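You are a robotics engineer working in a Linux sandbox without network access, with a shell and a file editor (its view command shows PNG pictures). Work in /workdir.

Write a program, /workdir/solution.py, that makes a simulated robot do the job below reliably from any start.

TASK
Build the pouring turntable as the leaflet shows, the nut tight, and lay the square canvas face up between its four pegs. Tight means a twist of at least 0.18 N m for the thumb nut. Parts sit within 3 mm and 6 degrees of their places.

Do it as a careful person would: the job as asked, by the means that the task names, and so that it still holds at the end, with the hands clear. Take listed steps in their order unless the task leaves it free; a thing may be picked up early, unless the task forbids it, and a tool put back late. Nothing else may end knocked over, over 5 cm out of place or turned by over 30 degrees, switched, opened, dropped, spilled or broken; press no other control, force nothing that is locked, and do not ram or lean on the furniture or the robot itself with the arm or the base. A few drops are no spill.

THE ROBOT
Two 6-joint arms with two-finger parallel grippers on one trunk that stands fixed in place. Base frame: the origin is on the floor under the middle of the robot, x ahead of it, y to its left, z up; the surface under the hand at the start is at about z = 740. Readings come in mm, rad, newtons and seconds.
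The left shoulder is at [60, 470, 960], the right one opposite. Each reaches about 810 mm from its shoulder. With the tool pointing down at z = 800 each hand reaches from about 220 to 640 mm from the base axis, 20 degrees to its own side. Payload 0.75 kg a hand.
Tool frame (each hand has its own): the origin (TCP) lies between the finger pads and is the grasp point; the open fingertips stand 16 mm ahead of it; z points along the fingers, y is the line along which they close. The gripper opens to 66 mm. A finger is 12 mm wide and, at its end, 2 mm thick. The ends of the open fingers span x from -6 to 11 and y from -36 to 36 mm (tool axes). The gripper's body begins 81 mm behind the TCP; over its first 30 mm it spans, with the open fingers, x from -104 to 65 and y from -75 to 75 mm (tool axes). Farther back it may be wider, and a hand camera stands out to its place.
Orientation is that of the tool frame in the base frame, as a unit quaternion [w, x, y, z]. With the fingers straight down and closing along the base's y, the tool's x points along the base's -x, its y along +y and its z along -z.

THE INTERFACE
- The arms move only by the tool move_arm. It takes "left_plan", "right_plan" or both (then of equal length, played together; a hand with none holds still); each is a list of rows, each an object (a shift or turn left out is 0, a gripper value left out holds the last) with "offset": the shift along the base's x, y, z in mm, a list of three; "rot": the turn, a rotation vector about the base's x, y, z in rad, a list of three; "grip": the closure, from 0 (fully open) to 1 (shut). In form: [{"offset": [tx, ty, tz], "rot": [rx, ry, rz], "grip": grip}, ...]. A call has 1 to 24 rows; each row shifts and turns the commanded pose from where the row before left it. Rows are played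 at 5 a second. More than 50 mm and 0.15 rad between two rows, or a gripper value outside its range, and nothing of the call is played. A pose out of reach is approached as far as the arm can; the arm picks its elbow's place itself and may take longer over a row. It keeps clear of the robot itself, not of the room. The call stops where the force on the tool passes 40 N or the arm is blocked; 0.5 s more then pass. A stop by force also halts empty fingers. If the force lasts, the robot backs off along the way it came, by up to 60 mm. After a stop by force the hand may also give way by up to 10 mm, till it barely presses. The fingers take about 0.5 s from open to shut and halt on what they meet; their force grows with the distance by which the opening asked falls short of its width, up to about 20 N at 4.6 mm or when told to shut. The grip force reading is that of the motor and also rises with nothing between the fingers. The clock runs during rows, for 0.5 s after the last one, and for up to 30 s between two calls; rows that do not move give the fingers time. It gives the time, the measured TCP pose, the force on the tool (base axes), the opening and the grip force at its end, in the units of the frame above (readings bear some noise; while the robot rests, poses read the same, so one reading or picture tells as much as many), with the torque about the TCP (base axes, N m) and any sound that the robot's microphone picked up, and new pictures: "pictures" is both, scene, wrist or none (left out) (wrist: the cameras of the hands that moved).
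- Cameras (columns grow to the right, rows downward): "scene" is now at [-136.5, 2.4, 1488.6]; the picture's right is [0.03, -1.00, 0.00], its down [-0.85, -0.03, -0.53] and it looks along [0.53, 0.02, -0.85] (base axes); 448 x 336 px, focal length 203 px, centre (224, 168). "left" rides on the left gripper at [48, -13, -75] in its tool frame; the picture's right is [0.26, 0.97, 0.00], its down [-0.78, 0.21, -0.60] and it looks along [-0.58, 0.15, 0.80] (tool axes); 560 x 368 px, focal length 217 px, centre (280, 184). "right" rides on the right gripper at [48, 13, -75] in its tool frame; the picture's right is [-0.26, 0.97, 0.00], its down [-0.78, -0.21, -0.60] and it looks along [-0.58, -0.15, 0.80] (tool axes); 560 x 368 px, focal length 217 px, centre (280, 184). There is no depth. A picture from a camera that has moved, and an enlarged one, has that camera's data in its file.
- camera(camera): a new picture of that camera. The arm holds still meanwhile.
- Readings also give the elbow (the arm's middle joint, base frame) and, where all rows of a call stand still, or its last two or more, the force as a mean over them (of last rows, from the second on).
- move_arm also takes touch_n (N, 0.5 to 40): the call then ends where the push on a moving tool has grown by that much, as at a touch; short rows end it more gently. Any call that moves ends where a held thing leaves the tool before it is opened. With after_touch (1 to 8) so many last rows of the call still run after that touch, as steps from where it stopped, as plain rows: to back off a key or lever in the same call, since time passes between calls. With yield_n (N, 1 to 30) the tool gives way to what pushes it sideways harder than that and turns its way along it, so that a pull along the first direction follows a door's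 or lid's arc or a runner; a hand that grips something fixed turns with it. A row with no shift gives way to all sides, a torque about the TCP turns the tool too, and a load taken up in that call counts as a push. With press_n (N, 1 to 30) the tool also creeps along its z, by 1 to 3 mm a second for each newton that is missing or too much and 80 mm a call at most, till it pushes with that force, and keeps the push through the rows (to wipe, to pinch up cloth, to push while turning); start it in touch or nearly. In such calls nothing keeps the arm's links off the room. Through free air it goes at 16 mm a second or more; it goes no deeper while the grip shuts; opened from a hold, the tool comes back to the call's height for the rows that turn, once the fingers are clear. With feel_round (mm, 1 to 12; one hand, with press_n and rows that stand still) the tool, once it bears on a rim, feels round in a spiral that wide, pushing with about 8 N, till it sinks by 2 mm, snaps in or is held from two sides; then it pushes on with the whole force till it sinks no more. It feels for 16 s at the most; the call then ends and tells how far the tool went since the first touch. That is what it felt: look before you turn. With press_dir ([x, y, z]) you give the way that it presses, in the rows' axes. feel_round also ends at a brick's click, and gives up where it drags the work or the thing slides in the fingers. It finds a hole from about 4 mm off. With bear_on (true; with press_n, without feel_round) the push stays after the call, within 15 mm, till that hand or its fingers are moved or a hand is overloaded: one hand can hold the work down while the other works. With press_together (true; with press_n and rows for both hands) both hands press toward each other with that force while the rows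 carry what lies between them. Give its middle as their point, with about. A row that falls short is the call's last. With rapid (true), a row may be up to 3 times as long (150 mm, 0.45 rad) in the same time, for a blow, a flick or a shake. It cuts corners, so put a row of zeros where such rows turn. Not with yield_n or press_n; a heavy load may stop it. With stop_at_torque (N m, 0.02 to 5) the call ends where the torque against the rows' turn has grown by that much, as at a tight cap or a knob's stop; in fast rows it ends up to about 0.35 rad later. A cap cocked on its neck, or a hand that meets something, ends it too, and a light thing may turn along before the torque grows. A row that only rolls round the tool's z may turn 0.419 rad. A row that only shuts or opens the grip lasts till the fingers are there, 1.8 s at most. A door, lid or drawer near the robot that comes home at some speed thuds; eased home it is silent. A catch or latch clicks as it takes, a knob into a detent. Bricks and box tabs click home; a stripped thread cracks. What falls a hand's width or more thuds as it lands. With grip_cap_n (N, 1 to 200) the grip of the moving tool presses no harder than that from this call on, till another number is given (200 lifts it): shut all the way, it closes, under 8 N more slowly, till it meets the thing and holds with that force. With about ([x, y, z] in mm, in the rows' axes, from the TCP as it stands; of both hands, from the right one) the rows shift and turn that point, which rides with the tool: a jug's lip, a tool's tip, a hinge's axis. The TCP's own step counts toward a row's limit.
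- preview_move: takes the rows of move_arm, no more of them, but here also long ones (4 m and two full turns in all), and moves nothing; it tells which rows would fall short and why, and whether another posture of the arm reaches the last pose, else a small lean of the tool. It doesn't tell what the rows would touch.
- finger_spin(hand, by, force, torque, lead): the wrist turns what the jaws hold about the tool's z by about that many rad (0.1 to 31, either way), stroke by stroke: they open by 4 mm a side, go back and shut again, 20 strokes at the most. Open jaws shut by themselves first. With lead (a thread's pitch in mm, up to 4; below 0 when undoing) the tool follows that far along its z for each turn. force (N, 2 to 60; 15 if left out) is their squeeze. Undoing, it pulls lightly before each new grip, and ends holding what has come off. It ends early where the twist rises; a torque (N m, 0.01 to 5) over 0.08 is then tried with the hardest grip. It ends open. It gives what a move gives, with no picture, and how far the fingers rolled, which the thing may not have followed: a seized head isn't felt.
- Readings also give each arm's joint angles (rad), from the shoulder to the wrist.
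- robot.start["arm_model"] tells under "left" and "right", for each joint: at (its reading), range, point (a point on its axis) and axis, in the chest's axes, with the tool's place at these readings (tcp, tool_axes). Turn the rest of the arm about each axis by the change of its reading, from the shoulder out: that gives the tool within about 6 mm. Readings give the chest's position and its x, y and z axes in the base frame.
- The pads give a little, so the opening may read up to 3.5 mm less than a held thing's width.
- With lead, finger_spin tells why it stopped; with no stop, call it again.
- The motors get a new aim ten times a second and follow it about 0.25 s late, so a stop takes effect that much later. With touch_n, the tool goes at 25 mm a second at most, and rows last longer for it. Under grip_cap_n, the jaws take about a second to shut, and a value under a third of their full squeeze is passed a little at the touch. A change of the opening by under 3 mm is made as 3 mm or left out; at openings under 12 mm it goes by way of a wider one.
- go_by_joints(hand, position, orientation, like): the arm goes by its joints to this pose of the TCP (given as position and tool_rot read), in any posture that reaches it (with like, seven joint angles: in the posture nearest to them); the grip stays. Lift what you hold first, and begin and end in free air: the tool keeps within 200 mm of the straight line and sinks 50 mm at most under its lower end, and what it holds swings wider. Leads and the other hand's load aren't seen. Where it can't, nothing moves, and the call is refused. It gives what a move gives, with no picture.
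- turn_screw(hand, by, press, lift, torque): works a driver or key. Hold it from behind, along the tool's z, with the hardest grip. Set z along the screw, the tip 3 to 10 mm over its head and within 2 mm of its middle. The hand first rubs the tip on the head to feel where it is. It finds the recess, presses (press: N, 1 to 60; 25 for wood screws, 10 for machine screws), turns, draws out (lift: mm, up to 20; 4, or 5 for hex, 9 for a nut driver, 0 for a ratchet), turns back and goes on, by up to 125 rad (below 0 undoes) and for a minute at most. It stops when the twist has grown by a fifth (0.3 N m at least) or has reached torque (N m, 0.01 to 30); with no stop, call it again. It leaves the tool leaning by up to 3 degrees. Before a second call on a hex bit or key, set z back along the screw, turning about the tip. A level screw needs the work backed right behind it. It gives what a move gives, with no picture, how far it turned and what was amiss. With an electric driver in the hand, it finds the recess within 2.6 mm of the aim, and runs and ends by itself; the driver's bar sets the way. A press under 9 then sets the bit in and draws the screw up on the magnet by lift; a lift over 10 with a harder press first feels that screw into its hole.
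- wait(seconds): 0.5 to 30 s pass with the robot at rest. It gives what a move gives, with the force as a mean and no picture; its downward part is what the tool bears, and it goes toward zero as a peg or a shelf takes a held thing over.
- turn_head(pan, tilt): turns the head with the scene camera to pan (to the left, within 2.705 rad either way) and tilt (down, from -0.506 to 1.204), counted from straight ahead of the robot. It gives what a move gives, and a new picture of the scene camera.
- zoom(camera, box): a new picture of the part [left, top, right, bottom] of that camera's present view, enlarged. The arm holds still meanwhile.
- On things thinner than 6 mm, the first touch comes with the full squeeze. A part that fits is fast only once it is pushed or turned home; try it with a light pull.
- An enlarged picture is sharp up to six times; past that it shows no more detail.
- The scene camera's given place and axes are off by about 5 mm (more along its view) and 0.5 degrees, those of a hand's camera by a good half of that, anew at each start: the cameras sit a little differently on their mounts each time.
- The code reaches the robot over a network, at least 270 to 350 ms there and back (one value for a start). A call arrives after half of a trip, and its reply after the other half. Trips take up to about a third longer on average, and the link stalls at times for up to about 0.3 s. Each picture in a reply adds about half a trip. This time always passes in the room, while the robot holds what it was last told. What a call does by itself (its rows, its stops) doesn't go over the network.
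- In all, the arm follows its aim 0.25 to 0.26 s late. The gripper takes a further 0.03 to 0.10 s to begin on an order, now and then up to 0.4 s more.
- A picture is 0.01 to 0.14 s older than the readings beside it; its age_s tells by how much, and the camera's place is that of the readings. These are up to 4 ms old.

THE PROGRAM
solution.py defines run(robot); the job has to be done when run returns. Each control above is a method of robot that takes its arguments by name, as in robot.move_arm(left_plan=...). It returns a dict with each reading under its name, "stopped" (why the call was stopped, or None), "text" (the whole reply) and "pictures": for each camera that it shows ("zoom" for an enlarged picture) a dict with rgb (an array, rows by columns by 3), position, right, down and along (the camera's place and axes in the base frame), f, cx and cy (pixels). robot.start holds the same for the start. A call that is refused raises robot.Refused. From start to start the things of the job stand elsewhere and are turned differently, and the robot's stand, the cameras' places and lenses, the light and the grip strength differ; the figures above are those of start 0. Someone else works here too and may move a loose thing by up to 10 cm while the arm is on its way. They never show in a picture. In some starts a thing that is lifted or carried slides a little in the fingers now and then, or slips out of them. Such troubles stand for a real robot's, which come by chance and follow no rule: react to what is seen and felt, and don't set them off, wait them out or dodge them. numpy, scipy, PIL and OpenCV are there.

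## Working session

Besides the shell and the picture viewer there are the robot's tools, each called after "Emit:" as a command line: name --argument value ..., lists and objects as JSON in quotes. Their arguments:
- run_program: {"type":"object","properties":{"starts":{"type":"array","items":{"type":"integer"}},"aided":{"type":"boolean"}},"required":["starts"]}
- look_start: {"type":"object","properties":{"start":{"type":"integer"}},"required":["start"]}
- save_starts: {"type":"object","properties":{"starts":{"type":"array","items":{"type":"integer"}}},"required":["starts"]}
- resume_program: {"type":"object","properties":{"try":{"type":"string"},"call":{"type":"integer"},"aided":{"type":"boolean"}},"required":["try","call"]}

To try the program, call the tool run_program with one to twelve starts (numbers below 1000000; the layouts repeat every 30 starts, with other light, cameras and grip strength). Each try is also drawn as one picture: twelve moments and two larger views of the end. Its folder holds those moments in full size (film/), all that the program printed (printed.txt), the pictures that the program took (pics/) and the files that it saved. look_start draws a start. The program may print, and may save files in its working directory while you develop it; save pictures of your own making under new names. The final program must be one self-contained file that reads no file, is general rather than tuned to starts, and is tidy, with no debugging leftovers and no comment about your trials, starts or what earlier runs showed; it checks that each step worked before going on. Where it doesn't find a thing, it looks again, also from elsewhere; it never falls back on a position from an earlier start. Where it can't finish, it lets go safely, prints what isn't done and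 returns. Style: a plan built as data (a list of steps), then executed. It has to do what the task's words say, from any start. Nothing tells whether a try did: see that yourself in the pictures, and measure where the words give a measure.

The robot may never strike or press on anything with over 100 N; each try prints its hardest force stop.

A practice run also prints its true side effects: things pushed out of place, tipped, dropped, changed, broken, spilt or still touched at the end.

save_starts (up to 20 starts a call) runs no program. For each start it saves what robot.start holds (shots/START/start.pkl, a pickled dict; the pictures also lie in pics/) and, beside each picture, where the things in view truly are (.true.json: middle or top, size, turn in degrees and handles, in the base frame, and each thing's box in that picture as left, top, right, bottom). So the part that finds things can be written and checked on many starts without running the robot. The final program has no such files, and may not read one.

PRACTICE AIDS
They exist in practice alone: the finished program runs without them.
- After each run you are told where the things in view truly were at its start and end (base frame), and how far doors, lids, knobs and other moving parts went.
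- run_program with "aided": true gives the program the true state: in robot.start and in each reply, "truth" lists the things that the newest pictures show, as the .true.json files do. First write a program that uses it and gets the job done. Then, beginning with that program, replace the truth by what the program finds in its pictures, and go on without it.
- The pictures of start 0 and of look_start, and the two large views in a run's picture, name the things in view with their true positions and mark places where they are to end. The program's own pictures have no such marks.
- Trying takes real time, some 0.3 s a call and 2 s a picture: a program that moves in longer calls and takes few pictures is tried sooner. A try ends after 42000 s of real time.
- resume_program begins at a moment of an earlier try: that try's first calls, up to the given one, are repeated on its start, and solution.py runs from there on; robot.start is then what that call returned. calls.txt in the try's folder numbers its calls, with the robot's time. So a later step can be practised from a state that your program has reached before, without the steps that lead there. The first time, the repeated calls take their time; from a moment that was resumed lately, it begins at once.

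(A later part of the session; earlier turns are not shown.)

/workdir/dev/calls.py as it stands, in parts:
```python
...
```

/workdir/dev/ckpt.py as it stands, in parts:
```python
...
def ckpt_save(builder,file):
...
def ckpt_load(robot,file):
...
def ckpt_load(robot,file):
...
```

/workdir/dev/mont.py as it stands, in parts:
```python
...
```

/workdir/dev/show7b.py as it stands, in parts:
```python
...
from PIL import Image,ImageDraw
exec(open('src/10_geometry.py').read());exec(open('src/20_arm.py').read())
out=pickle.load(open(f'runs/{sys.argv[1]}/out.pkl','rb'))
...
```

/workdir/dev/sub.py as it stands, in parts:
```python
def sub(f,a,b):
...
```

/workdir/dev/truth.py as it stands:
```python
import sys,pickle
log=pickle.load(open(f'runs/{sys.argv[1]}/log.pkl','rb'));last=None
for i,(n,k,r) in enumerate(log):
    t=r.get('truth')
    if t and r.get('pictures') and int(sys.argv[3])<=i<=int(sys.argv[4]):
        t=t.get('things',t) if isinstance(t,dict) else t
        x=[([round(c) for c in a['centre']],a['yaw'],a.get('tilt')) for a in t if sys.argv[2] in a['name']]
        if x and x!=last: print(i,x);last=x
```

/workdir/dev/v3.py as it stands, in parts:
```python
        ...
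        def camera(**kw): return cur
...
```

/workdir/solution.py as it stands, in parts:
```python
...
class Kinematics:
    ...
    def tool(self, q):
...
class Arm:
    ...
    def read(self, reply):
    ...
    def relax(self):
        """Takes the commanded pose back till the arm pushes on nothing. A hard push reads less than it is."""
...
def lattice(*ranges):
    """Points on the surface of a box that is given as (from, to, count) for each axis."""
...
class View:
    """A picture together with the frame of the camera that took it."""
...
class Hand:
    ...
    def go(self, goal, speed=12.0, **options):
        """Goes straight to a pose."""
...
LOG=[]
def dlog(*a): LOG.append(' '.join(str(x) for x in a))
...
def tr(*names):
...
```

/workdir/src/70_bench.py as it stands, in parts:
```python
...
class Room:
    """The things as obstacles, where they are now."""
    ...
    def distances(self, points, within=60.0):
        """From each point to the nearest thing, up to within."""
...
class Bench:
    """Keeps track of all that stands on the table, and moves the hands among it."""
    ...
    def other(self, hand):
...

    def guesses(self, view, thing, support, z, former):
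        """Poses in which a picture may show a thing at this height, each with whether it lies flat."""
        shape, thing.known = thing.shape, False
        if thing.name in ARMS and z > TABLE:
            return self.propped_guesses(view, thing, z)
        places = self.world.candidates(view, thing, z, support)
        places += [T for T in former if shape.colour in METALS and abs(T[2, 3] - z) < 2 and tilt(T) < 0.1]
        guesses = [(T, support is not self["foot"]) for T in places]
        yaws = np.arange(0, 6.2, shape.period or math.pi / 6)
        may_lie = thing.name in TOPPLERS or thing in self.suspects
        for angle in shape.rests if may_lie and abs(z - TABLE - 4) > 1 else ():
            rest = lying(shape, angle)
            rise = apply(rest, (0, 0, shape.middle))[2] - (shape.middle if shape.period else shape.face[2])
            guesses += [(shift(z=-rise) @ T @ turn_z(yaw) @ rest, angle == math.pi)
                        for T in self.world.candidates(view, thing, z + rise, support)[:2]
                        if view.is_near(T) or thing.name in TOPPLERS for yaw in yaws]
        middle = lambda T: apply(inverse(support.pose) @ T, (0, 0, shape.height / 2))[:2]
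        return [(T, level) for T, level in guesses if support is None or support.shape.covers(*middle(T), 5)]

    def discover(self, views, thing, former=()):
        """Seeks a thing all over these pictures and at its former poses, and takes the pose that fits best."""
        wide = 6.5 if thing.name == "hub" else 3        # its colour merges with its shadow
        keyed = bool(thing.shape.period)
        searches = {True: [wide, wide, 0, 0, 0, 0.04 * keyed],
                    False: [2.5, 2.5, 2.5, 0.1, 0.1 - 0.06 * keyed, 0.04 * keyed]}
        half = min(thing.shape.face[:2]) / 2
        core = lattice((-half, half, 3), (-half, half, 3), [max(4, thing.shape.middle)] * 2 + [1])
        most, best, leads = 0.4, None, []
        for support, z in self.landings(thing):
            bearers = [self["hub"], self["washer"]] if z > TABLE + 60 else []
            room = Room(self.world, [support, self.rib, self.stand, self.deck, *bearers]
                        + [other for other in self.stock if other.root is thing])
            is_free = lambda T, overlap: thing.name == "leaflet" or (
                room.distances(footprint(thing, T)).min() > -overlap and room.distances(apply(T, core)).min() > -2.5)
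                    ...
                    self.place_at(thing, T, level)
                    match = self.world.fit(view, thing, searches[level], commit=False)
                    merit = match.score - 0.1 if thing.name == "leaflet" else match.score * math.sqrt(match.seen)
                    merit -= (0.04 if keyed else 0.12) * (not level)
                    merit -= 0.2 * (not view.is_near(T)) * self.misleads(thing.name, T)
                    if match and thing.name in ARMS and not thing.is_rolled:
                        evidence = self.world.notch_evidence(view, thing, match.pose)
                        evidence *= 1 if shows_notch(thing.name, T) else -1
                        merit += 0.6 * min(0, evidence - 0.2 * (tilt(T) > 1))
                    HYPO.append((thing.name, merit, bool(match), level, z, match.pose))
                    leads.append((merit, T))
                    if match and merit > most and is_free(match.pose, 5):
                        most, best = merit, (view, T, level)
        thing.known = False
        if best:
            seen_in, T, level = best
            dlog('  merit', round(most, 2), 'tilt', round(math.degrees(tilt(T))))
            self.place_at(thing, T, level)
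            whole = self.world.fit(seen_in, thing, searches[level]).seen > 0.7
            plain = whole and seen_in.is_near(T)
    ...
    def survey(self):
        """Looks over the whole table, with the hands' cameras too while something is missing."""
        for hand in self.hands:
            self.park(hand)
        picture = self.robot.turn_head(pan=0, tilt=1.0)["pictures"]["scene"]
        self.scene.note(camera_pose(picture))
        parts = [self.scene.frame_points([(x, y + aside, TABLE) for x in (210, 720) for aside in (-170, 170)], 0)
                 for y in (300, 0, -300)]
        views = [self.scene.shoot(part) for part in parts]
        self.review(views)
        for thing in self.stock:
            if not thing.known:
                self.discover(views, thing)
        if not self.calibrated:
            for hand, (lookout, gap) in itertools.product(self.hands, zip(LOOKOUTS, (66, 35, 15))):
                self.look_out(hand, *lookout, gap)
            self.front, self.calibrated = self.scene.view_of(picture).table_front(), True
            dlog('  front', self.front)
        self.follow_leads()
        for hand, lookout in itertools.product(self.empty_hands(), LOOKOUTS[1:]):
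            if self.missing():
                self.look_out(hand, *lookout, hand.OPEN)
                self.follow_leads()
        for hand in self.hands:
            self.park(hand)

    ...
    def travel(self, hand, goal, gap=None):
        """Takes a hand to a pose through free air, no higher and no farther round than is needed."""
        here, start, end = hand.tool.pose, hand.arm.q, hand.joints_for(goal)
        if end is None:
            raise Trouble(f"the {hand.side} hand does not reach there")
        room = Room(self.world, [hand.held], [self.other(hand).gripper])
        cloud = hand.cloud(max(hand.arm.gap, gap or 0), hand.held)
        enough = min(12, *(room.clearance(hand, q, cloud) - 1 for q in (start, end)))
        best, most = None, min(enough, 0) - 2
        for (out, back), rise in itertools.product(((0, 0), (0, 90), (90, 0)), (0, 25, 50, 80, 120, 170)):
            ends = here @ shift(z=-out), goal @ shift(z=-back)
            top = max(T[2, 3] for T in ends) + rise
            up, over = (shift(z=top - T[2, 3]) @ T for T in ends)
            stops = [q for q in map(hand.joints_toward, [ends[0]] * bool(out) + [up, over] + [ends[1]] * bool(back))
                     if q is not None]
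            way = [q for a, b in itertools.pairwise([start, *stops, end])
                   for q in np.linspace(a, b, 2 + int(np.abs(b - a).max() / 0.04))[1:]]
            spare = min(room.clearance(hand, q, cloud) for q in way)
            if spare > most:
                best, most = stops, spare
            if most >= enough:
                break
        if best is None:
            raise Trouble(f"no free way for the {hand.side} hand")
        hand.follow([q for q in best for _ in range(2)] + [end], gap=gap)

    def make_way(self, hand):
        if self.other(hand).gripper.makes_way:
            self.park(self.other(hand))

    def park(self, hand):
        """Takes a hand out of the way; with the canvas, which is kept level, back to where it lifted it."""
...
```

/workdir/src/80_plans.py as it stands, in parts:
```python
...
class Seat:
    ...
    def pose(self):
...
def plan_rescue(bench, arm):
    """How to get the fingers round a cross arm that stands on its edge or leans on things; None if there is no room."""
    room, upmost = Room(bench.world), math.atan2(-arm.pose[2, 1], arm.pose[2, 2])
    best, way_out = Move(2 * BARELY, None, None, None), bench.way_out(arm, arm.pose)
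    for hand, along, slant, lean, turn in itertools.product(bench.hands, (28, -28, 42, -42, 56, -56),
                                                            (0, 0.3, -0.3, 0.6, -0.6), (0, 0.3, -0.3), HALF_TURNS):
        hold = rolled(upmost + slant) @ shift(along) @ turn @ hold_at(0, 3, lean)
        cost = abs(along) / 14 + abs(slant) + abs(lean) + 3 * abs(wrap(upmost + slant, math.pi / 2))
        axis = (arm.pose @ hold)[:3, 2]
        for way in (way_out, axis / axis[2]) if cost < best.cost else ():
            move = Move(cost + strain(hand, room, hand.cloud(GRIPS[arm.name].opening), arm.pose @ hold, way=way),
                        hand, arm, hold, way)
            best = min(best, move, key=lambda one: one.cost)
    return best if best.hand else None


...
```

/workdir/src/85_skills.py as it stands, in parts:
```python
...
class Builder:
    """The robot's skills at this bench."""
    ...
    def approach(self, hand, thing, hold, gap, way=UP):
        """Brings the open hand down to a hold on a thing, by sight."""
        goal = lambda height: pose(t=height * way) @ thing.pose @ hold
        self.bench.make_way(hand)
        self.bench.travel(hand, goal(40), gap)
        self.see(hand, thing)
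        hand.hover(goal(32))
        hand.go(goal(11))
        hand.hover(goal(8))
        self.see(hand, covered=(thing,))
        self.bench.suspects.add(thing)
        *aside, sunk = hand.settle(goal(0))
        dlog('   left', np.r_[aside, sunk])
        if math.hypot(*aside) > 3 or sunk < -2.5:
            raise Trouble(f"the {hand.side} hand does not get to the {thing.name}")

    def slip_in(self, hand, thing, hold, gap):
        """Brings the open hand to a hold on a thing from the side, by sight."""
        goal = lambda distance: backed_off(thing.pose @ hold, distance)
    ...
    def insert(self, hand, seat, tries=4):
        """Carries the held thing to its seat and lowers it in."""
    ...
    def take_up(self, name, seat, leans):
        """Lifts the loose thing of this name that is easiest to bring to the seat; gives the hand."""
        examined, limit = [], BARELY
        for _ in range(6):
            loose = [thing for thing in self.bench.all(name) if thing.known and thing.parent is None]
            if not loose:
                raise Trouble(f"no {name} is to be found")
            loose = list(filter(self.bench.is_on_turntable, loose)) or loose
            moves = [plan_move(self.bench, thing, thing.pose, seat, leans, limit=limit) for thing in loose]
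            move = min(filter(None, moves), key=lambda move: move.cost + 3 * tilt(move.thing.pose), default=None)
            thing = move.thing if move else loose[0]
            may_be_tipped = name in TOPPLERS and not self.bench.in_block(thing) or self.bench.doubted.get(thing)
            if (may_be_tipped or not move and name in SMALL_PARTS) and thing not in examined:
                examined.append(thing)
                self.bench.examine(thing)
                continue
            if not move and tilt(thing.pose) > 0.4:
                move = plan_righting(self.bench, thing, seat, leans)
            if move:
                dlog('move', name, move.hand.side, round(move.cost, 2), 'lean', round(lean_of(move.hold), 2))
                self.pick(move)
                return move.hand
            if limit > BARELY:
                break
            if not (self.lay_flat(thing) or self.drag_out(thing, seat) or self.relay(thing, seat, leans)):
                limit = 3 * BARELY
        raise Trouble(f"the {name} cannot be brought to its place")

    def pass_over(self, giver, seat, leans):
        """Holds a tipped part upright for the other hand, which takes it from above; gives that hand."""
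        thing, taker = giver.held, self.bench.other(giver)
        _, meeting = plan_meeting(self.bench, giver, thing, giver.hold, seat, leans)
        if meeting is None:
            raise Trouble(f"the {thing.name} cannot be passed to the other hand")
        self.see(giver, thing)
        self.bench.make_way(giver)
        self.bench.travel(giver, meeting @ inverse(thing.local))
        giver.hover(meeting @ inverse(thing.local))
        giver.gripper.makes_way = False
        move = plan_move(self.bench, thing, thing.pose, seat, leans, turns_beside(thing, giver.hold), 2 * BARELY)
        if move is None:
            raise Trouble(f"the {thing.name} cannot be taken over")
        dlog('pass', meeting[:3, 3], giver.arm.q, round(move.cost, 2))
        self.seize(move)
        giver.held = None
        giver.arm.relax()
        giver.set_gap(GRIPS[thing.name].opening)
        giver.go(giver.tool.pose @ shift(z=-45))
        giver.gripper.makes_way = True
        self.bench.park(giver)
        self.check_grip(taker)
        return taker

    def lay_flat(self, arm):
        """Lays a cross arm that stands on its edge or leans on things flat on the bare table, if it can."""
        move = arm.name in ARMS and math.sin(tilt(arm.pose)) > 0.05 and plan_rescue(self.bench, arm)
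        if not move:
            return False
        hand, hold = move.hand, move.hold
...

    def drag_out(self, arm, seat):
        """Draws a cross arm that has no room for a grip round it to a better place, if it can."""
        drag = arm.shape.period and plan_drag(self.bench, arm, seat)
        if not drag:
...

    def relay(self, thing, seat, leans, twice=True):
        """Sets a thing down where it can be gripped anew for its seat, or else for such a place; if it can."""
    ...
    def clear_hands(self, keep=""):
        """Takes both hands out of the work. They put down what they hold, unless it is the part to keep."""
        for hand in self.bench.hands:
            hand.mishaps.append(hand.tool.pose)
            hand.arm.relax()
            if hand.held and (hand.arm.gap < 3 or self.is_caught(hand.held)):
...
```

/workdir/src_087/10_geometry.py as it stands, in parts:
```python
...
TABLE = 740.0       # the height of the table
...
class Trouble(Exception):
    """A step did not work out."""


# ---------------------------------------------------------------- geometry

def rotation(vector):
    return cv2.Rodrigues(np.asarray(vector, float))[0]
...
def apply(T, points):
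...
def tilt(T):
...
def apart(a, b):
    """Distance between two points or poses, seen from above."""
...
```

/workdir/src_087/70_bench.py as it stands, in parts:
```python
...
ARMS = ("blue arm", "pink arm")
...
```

```bash
cd /workdir && grep -v "slid" runs/090_start128/log.txt | head -70 | cut -c1-260
```

```text
== put the blue arm on the stud blue arm
#2 pic1 right: foot 0.74/1.1(-0.1,-6.7,0.5), peg! 0.28/0.8
  merit 0.75 tilt 134
  discover blue arm [ 284. -146.  774.] (-0.9,-6.2,-0.4) (0, 0):0.51 (0, 1):0.48 (8, 0):0.35 (8, 1):0.38 (8, 2):0.43! (8, 4):0.40 (8, 3):0.53 (18, 0):0.50 (18, 1):0.63 (18, 2):0.41! (18, 3):0.75 (18, 4):0.60
rescue right 3.35 [29.8  -3.9  -4.35] [-0.12 -0.31 -0.94] [0.13 0.32 1.  ]
#6 pic3 right: foot 0.41/0.7(0.1,-6.8,0.5), *blue arm 0.73/1.2(-0.9,-6.3,-0.4)
#10 pic4 right: *blue arm 0.74/0.7(-1.0,-6.2,-0.4)
   left [0.13 0.34 1.3 ]
   rolled 31.5 0.33141652974214386
   lower 2 | 50.5 e0.5 F2 | 48.2 e0.3 F2 | 45.0 e0.7 F2 | 42.7 e0.6 F2 | 39.2 e0.7 F2 | 36.6 e0.9 F2 | 35.3 e1.2 F3 | 32.7 e0.6 F1 | 28.3 e2.1 F2 | 27.0 e2.0 F1 | 24.6 e0.2 F2 | 23.0 e0.7 F2 | 19.5 e0.6 F2 | 17.0 e0.7 F2 | 15.0 e0.1 F2 | 12.5 e0.1 F2 | 10.0 e0
  lead blue arm [ 270. -151.  754.]
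#46 pic5 right: foot 0.49/0.7(0.1,-6.7,0.5)
  merit 0.86 tilt 180
  discover blue arm [ 273. -151.  754.] (-0.4,-6.6,-0.2) (0, 0):0.86 (0, 1):0.45
move blue arm right 3.5 lean 2.54
#50 pic7 right: foot 0.34/0.7(0.0,-6.7,0.5), *blue arm 0.81/0.8(-0.6,-6.5,-0.1)
#54 pic8 right: foot! 0.31/0.5(-0.0,-6.7,0.5), *blue arm 0.77/0.6(-0.6,-6.6,0.0)
   left [-0.43  1.09  1.59]
#65 pic9 right: *blue arm 0.76/1.1(-0.6,-7.0,-0.0)
pass [ 420.    0. 1060.] [ 0.75  0.92  1.4   2.66  1.86 -2.5 ] 5.74
#72 pic10 left: foot 0.79/0.5(0.1,-6.5,0.5), peg block! 0.00/0.0, *blue arm 0.80/1.7(-0.7,-5.9,1.1)
#76 pic11 left: *blue arm 0.83/1.1(-0.6,-5.9,1.6)
   left [-0.08  0.22  2.34]
!! TROUBLE no free way for the right hand
== recover
#90 STOPPED stopped in row 4 (left hand): the held thing left the tool; the commanded pose is now the measured one
!! TROUBLE the left hand was stopped: stopped in row 4 (left hand): the held thing left the tool; the commanded pose is now the measured one
== recover
#98 pic15 scene: foot 0.79/0.5(0.3,-6.5,0.5)
#98 pic15 scene: foot 0.79/0.7(0.3,-6.5,0.5)
#98 pic15 scene: foot 0.77/0.4(0.3,-6.4,0.5)
  discover blue arm None  (0, 0):0.44!
  lead blue arm [311. 450. 800.]
#101 pic16 left: foot 0.78/1.3(0.2,-6.5,0.5)
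  merit 0.42 tilt 180
  discover blue arm [330. 410. 803.] (-32.0,18.0,48.7) (0, 0):0.38 (54, 0):0.27 (54, 1):0.34! (54, 2):0.37 (54, 3):0.32! (54, 4):0.42
== put the blue arm on the stud blue arm
#105 pic18 left: foot 0.78/0.7(0.2,-6.8,0.5)
  merit 0.47 tilt 128
  discover blue arm [373. 405. 804.] (7.9,8.0,53.0) (0, 0):0.48! (0, 1):0.42 (29, 0):0.45! (29, 1):0.34 (29, 2):0.40! (29, 3):0.37! (29, 4):0.51! (41, 0):0.23! (41, 1):0.45! (41, 2):0.41 (41, 3):0.32! (41, 4):0.40 (54, 0):0.28! (54, 1):0.44 (54, 2):0.52! (54, 
rescue left 2.69 [26.2  -0.33 -5.  ] [-0.49 -0.57 -0.65] [0.76 0.88 1.  ]
#109 pic20 left: foot 0.76/0.2(0.3,-6.7,0.5), *blue arm 0.48/1.3(8.2,8.0,52.9)
#114 pic21 left: foot 0.69/0.9(0.4,-6.6,0.5), *blue arm 0.51/0.6(8.1,7.9,52.9)
   left [-0.74 -0.23  3.62]
   rolled 0.0 -1.5431308919293425
!! TROUBLE the blue arm is not between the fingers
== recover
#131 pic25 scene: foot 0.80/0.5(0.4,-6.7,0.5), blue arm! 0.10/1.8
#131 pic25 scene: foot 0.78/0.7(0.5,-6.7,0.5)
#131 pic25 scene: foot 0.77/0.4(0.6,-6.6,0.5)
  discover blue arm None  (0, 0):0.44!
  lead blue arm [374. 405. 800.]
#134 pic26 left: foot 0.78/1.3(0.5,-6.7,0.5)
  merit 0.62 tilt 180
  discover blue arm [366. 388. 761.] (4.5,-4.9,7.4) (0, 0):0.50 (0, 1):0.45 (18, 0):0.56 (18, 1):0.39 (18, 2):0.44 (18, 3):0.47 (18, 4):0.62
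== put the blue arm on the stud blue arm
rescue left 6.34 [40.2   4.31 -4.2 ] [ 0.05 -0.3  -0.95] [-0.44  1.54  1.  ]
#139 pic28 left: *blue arm 0.65/3.2(3.8,-4.6,6.9)
#144 pic29 left: *blue arm 0.57/1.8(3.6,-4.6,6.5)
   left [-0.28 -0.09 -2.23]
#149 STOPPED stopped in row 1 (left hand): the force on the tool passed its limit at 44 N (the readings are from after the stop); the commanded pose is now the measured one
   rolled 23.5 -0.36756135664263123
!! TROUBLE the blue arm is not between the fingers
== recover
#159 pic33 scene: foot 0.79/0.5(0.6,-6.7,0.5), blue arm 0.42/3.9
#159 pic33 scene: foot 0.78/0.7(0.7,-6.7,0.5)
#159 pic33 scene: foot 0.76/0.4(0.8,-6.7,0.5)
  discover blue arm None  (0, 0):0.36
  lead blue arm [365. 388. 760.]
#163 pic34 left: foot 0.50/1.7(0.8,-6.8,0.5)
```

```bash
cd /workdir && python3 dev/mont.py /tmp/m.png 2 1.1 runs/090_start128/ov0{11,16,18,26,28,29}.jpg; python3 dev/truth.py 090_start128 blue 0 300; python3 dev/calls.py 090_start128 77 92 | cut -c1-200;python3 dev/calls.py 090_start128 143 152 | cut -c1-200; grep -v slid runs/090_start128/log.txt | sed -n 70,100p | cut -c1-200
```

```text
2 [([282, -143, 769], -48.0, 142)]
46 [([273, -144, 747], -90.0, 180)]
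65 [([276, -136, 785], -91.0, 178)]
72 [([422, 7, 1063], 90.0, 0)]
76 [([422, 7, 1062], 90.0, 0)]
95 [([362, 393, 747], -1.0, 180)]
156 [([367, 379, 747], 0.0, 180)]
77 l 1 cmd [ 1.2 -1.1 -3.2] [-7. -5.  3.] got [ 1.6 -0.6 -5.5] [-0. -5.  2.] dq [  0.   0.  17.   0. -21.  -8.] F [ 2. -3.  4.] gap 45.0 
78 l 1 cmd [-0.3 -0.5 -3.6] [-3.  1. -1.] got [ 0.7 -0.4 -3.5] [-0.  1.  3.] dq [  0.   0.  11.   0. -12.  -2.] F [ 3. -2.  3.] gap 45.0 
79 l 1 cmd [-1.  -0.2 -1.2] [-1.  4. -3.] got [-1.7 -1.4 -3.3] [-6.  6. -9.] dq [  0.   0.  14.  16.  -9. -14.] F [ 2. -3.  3.] gap 45.0 
80 l 1 cmd [ 0.3  1.  -0.7] [ 6. -1.  1.] got [ 0.   0.1 -0.2] [0. 0. 0.] dq [-2.  0.  0.  0.  0.  0.] F [-1. -2.  2.] gap 45.0 
81 l 1 cmd [ 0.3  0.9 -0.7] [ 6. -1.  1.] got [ 0.5  0.9 -0.6] [ 4. -2. -1.] dq [ 0.  2.  0. -5.  2.  0.] F [ 3. -3.  3.] gap 45.0 
82 l 2 cmd [0 0 0] [0. 0. 0.] got [-0.3  1.   0. ] [ 6.  1. -5.] dq [ 0.  0. -4. -5.  7.  0.] F [-5.  4.  0.] gap 28.9 
83 r 1 cmd [-0.3 -0.   3.5] [ 4. -5.  1.] got [ 0.  -0.1 -1.2] [-1.  1. -0.] dq [0. 0. 4. 0. 0. 0.] F [ 4.  4. -4.] gap 29.2 
84 r 1 cmd [-0.3  0.5 -2.8] [-2.  1.  3.] got [ 0.  -0.1 -0.3] [-2.  1. -2.] dq [0. 0. 0. 0. 0. 0.] F [ 2.  2. -0.] gap 29.2 
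85 r 2 cmd [0 0 0] [0. 0. 0.] got [-0.6 -0.7  0.5] [ 3. -2.  2.] dq [0. 1. 0. 0. 6. 0.] F [-4. -3.  2.] gap 45.2 
86 r 6 cmd [  1.  -26.  -42.2] [-9. 13.  1.] got [  0.3 -25.1 -34.7] [ 3. -1.  5.] dq [-40.  49.  54. -40. 104. -24.] F [2. 2. 2.] gap 45.2 
87 l 1 cmd [ 0.  -0.   5.5] [ -9. -10.   1.] got [-0.5  0.3 -0.5] [ 1.  1. -0.] dq [ 0.  0.  2. -2.  2.  0.] F [ 1. -1. -0.] gap 28.9 
88 r 1 cmd [0.1 0.3 3. ] [ 4. -5. -1.] got [ 1.1 -0.7  0.2] [ 2.  3. -5.] dq [0. 0. 1. 7. 0. 0.] F [2. 1. 1.] gap 45.2 
89 l 24 cmd [-89.4 422.4  -2.4] [  859.  -370. -1398.] got [-86.2 420.8  11.1] [  563.  -387. -1522.] dq [ -655.  -728.   773.  -473.   337. -2152.] F [ 6. -2.  2.] gap 28.9 
90 l 4 cmd [  2.6  -0.9 -90.9] [ -1.  24. -21.] got [ -1.9   0.6 -87.5] [  2.  13. -20.] dq [   0.   40.  258.   -3. -290.    0.] F [ 2.  0. -0.] gap 0.0 stopped in row 4 (left hand): the held thing l
91 l 1 cmd [ 0.4 -0.  -0.2] [-1.  0.  1.] got [ 0.3  0.  -0.1] [-0. -2. -0.] dq [-1.  0.  0.  0. -2.  0.] F [-0. -0.  1.] gap 0.0 
92 r 1 cmd [ 0.  -0.2  2.7] [ 4. -5.  1.] got [-0.1 -0.1  0.1] [0. 0. 0.] dq [0. 0. 0. 0. 0. 0.] F [-1. -1. -1.] gap 45.2 
{'left': [0.09, -0.26, 2.12, -0.07, 1.26, 0.08], 'right': [0.71, 0.97, 1.47, 2.62, 1.97, -2.53]}
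143 l 1 cmd [-4.4 -4.3 -4.1] [-1.  8.  6.] got [ 1.5 -4.6 -2.7] [-0. -7.  5.] dq [ 17.  12.   0.  31. -21.  -9.] F [1. 1. 4.] gap 44.7 
144 camera 
145 l 1 cmd [ 2.5 -8.  -1.3] [-42. -13.   2.] got [ 2.2 -7.9 -1.8] [-41. -12.   0.] dq [   2.   16.    0.  121.    2. -119.] F [0. 1. 4.] gap 44.7 
146 l 1 cmd [-0.3 -4.2 -2.5] [-23.   1.  -2.] got [-0.9 -4.6 -2.5] [-20.   1.  -1.] dq [  3.  16.   2.  59.   5. -52.] F [-0.  1.  3.] gap 44.7 
147 l 1 cmd [-0.  -0.4 -3.1] [-2.  0. -0.] got [-0.1 -0.7 -1.5] [-4.  0. -0.] dq [  0.   7.   0.  18.  -4. -19.] F [0. 1. 8.] gap 44.7 
148 l 1 cmd [-0.1  0.2 -2.1] [ 1.  0. -0.] got [ 0.1  0.3 -0.3] [-2. -2.  0.] dq [ -3.   1.   0.   8.   0. -11.] F [-6.  5. 21.] gap 44.3 
149 l 2 cmd [0 0 0] [0. 0. 0.] got [3.3 1.7 1.5] [-1. -6. 11.] dq [-11.  -5.  -4.   2.   2.  -2.] F [-2.  1.  0.] gap 23.5 stopped in row 1 (left hand): the force on the tool passed its limit at 44 N 
150 l 2 cmd [0 0 0] [0. 0. 0.] got [ 1.8 -0.6  3.9] [-5. -9.  3.] dq [  2. -12.   0.   4.   4.   4.] F [-2.  3. 14.] gap 0.0 
151 l 2 cmd [0 0 0] [0. 0. 0.] got [-1.6  0.2 -3.2] [ 0.  5. -5.] dq [  0.  11.   0.   5.  -2. -12.] F [1. 0. 2.] gap 44.6 
152 l 1 cmd [ 1.5 -0.   0.8] [-1. -4.  1.] got [-0.1  0.   0. ] [ 0.  2. -0.] dq [0. 0. 0. 0. 0. 0.] F [ 1. -0.  1.] gap 44.6 
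{'left': [0.02, 0.28, 2.5, 0.89, 0.44, -0.9], 'right': [0.11, -0.22, 2.08, -0.04, 1.3, 0.15]}
#163 pic34 left: foot 0.50/1.7(0.8,-6.8,0.5)
  merit 0.74 tilt 180
  discover blue arm [369. 372. 754.] (2.2,-6.7,0.2) (0, 0):0.74 (0, 1):0.06!
== put the blue arm on the stud blue arm
!! TROUBLE the blue arm cannot be brought to its place
== recover
#172 pic39 scene: foot 0.79/0.5(0.8,-6.8,0.5)
#172 pic39 scene: foot 0.78/0.7(0.9,-6.8,0.5)
#172 pic39 scene: foot 0.73/0.2(0.9,-6.8,0.5)
== put the blue arm on the stud blue arm
!! TROUBLE the blue arm cannot be brought to its place
== recover
#178 pic43 scene: foot 0.79/0.5(0.9,-6.8,0.5)
#178 pic43 scene: foot 0.79/0.8(1.0,-6.8,0.5)
#178 pic43 scene: foot 0.76/0.4(1.0,-6.8,0.5)
== put the blue arm on the stud blue arm
!! TROUBLE the blue arm cannot be brought to its place
== recover
#184 pic47 scene: foot 0.79/0.5(1.1,-6.8,0.5)
#184 pic47 scene: foot 0.79/0.8(1.1,-6.8,0.5)
#184 pic47 scene: foot 0.75/0.4(1.1,-6.8,0.5)
== put the blue arm on the stud blue arm
!! TROUBLE the blue arm cannot be brought to its place
```

View /tmp/m.png

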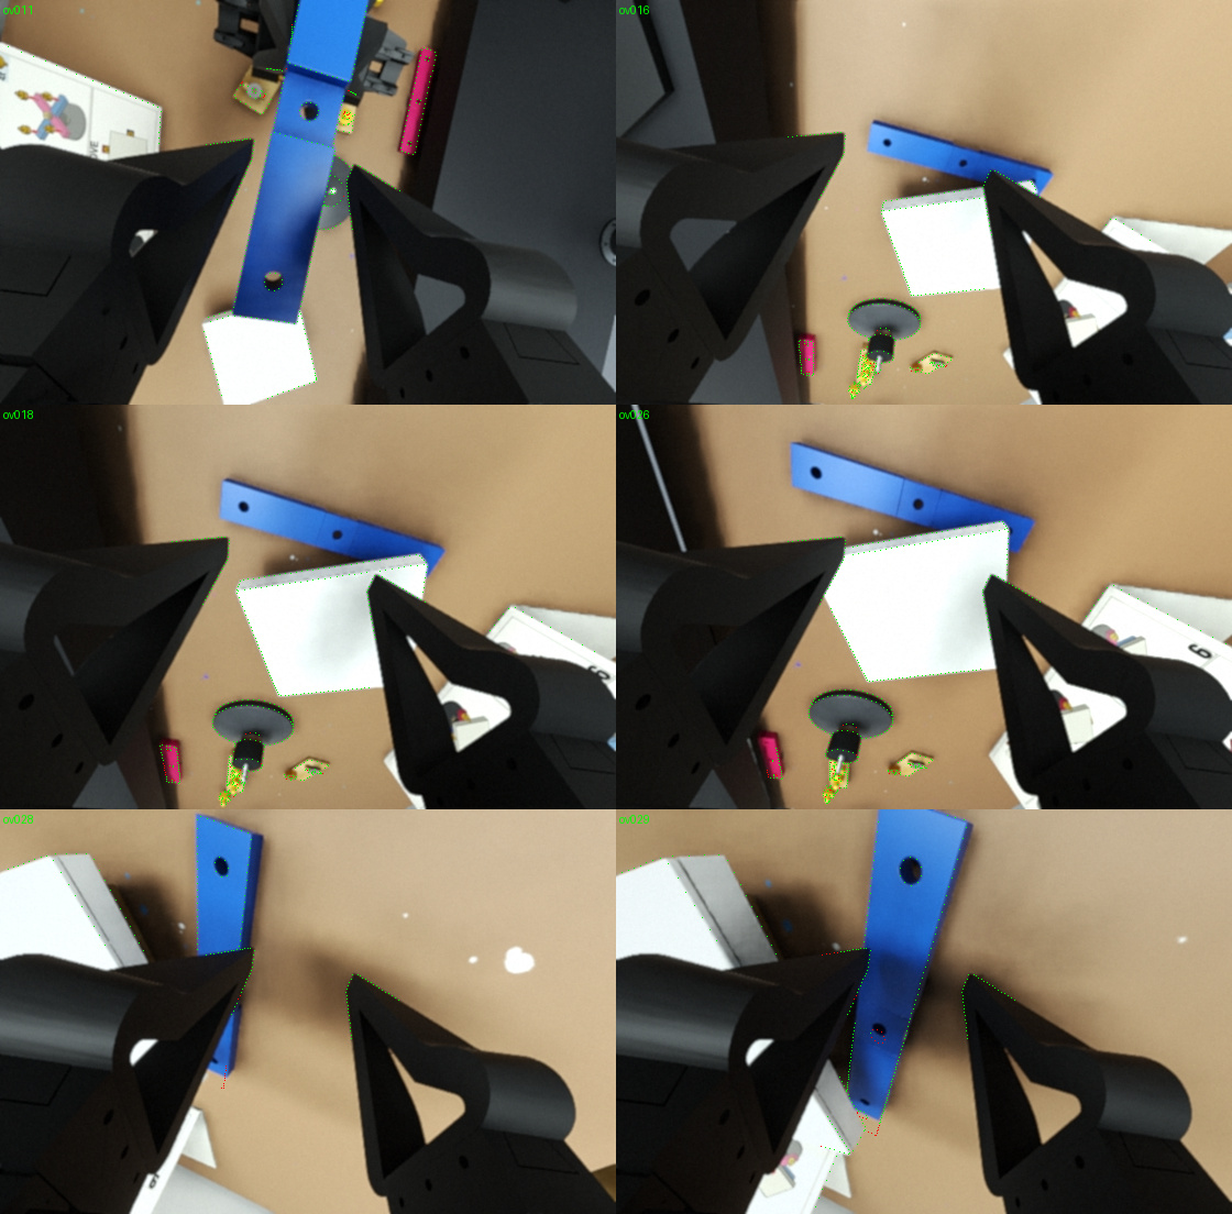

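```bash
cd /workdir && df -h /workdir | tail -1; nproc; python3 - <<'E'
exec(open('/workdir/dev/sub.py').read())
P,S,B='80_plans.py','85_skills.py','70_bench.py'
sub('10_geometry.py','''    """A step did not work out."""
''','''    """A step did not work out."""


class NoWay(Trouble):
    """A hand has no free way to where it should go."""
''')
sub(B,'raise Trouble(f"no free way','raise NoWay(f"no free way')
sub(B,'''        if self.other(hand).gripper.makes_way:
            self.park(self.other(hand))
''','''        """Parks the other hand, unless it is busy; this one first if it bars the way."""
        if self.other(hand).gripper.makes_way:
            try:
                self.park(self.other(hand))
            except NoWay:
                self.park(hand)
                self.park(self.other(hand))

    def park_both(self):
        self.make_way(self.right)
        self.park(self.right)
''')
sub(B,'''        for hand in self.hands:
            self.park(hand)
        picture =''','''        self.park_both()
        picture =''')
sub(B,'''        for hand in self.hands:
            self.park(hand)
''','''        self.park_both()
''')
sub(S,'''        for hand in self.bench.hands:
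            self.bench.park(hand)
''','''        self.bench.park_both()
''')
sub(S,'''        self.bench.park(giver)
''','''        self.bench.make_way(taker)
''')
sub(S,'''            raise Trouble(f"the {hand.side} hand does not get to the {thing.name}")
''','''            raise Trouble(f"the {hand.side} hand does not get to the {thing.name}")
        if hand.arm.force[2] > 11:
            hand.arm.relax()
''')
sub(S,"if not (self.lay_flat(thing) or self.drag_out(thing, seat) or self.relay(thing, seat, leans)):","if not (self.drag_out(thing, seat) or self.relay(thing, seat, leans) or self.lay_flat(thing)):")
sub(S,"drag = arm.shape.period and plan_drag","drag = arm.name in ARMS and math.sin(tilt(arm.pose)) < 0.1 and plan_drag")
sub(S,"move = arm.name in ARMS and math.sin(tilt(arm.pose)) > 0.05 and plan_rescue","move = arm.name in ARMS and plan_rescue")
sub(S,'"""Lays a cross arm that stands on its edge or leans on things flat on the bare table, if it can."""','"""Lays a cross arm that stands on its edge, or lies awkwardly among things, flat on the bare table; if it can."""')
sub(P,'"""How to get the fingers round a cross arm that stands on its edge or leans on things; None if there is no room."""','"""How to get the fingers round a cross arm, however it lies; None if there is no room."""')
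sub(B,'''        searches = {True: [wide, wide, 0, 0, 0, 0.04 * keyed],
                    False: [2.5, 2.5, 2.5, 0.1, 0.1 - 0.06 * keyed, 0.04 * keyed]}
''','''        stretch = 3 if thing.name in ARMS and thing in self.suspects else 1     # an end of it may be hidden
        searches = {True: [wide * stretch, wide, 0, 0, 0, 0.04 * keyed],
                    False: [2.5 * stretch, 2.5, 2.5, 0.1, 0.1 - 0.06 * keyed, 0.04 * keyed]}
''')
sub(B,'''                        merit += 0.6 * min(0, evidence - 0.2 * (tilt(T) > 1))
''','''                        merit += 0.6 * min(0, evidence - 0.2 * (tilt(T) > 1))
                    if match and thing.name in ARMS and not level:
                        merit -= 0.02 * min(self.hovering(thing, match.pose), 10)
''')
sub(B,'''    def guesses(self, view, thing, support, z, former):''','''    def hovering(self, arm, T):
        """How far a cross arm at this pose lacks something to bear either of its halves."""
        room, points = Room(self.world, [arm]), lattice((-100, 100, 41), (-15, 15, 4), (0, 14, 3))
        true = apply(T, points)
        gaps = np.minimum(room.distances(true), true[:, 2] - TABLE)
        return max(0, max(gaps[side * points[:, 0] > -6].min() for side in (1, -1)) - 2)

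    def guesses(self, view, thing, support, z, former):''')
E
cat >> dev/ckpt.py <<'E'

# ---- dumps of the searches, for offline work
DUMP=()
_view_init=View.__init__
def _view_init2(s,picture,camera):
    _view_init(s,picture,camera);s.pic=REC.pics if 'REC' in globals() else 0
View.__init__=_view_init2
_discover3=Bench.discover
def discover3(self,views,thing,former=()):
    if thing.name in DUMP and self.calibrated and views:
        name=f'disc_{len(REC.log)-1:04d}_{list(self.stock).index(thing)}'
        B=Builder.__new__(Builder);B.robot,B.bench,B.world=self.robot,self,self.world
        ckpt_save(B,name+'.pkl')
        _pickle.dump(dict(views=[(v.pic,v.camera.name,v.focal,v.centre,v.gains) for v in views],former=list(former),truth=REC.truth),open(name+'.meta','wb'))
    _discover3(self,views,thing,former)
Bench.discover=discover3
E
cat > dev/disc.py <<'E'
"""disc.py glob... : the present discover() on dumped searches"""
import sys,pickle,glob,time,os
from multiprocessing import Pool
from PIL import Image
sys.path.insert(0,'/workdir');import solution as S
from solution import *
S.OVERLAY=False;S.DUMP=()
class R: start=None;log=[0];pics=0
def load(file):
    B=S.ckpt_load(R,file);b=B.bench;meta=pickle.load(open(file[:-4]+'.meta','rb'));d=os.path.dirname(file)
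    pics=sorted((f for f in glob.glob(d+'/pics/*.png') if '/000_' not in f),key=lambda f:int(f.split('/')[-1].split('_')[0]))
    S.REC=R;R.truth=meta['truth'];views=[]
    for pic,cam,f,c,g in meta['views']:
        v=View(dict(rgb=np.array(Image.open(pics[pic-1]).convert('RGB')),f=f,cx=c[0]+.5,cy=c[1]+.5),{'scene':b.scene,'left':b.left.camera,'right':b.right.camera}[cam]);v.gains=g;views.append(v)
    return b,views,list(b.stock)[int(file[:-4].split('_')[-1])],meta
def one(file):
    b,views,thing,meta=load(file);S.LOG.clear();t=time.time()
    b.discover(views,thing,meta['former'])
    merit=next((l.strip() for l in S.LOG if 'merit' in l),'')
    return f"{file[5:-4]} {views[0].camera.name[0]} {time.time()-t:.0f}s {merit} {'D' if thing.known and b.doubted.get(thing) else ''} {S.LOG[-1][10:][:int(os.environ.get('W',60))]} | {S.tr(thing.name) if thing.name!='peg' else ''}"
if __name__=='__main__':
    files=sorted(f for g in sys.argv[1:] for f in glob.glob(g))
    with Pool(os.cpu_count()) as p:
        for l in p.imap(one,files): print(l,flush=True)
E
cat > dev/drop.py <<'E'

# ---- practice only: lets carried things go on the way
DROPS={};_left={}
_travel=Bench.travel
def travel(self,hand,goal,gap=None):
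    global _rng
    if '_rng' not in globals(): _rng=np.random.default_rng(int(abs(self['foot'].pose[1,3]*977)+SEED));_left.update({k:int(v)+(_rng.random()<v%1) for k,v in DROPS.items()})
    if not (hand.held and _left.get(hand.held.name) and apart(goal,self['foot'].pose)<120 and apart(goal,hand.tool.pose)>60): return _travel(self,hand,goal,gap)
    play=hand.arm.play
    def dropping(rows,**options):
        k=int(_rng.integers(1,len(rows)));_left[hand.held.name]-=1
        rows=rows[:k]+[dict(rows[k],grip=float(max(0,1-(hand.arm.gap+12)/66)))]
        play(rows);play([{},{'grip':1.0},{}]);dlog('INJECT',hand.held.name,k,hand.tool.pose[:3,3].round())
        return 'the held thing left the tool'
    hand.arm.play=dropping
    try: _travel(self,hand,goal,gap)
    finally: del hand.arm.play
Bench.travel=travel
SEED=0
E
dev/build.sh "UPTO=6;DUMP=ARMS;DROPS={'blue arm':3,'pink arm':3};TRIES=12" dev/drop.py
```

```text
/dev/vda        252G  4.4G   77G   6% /
2
```

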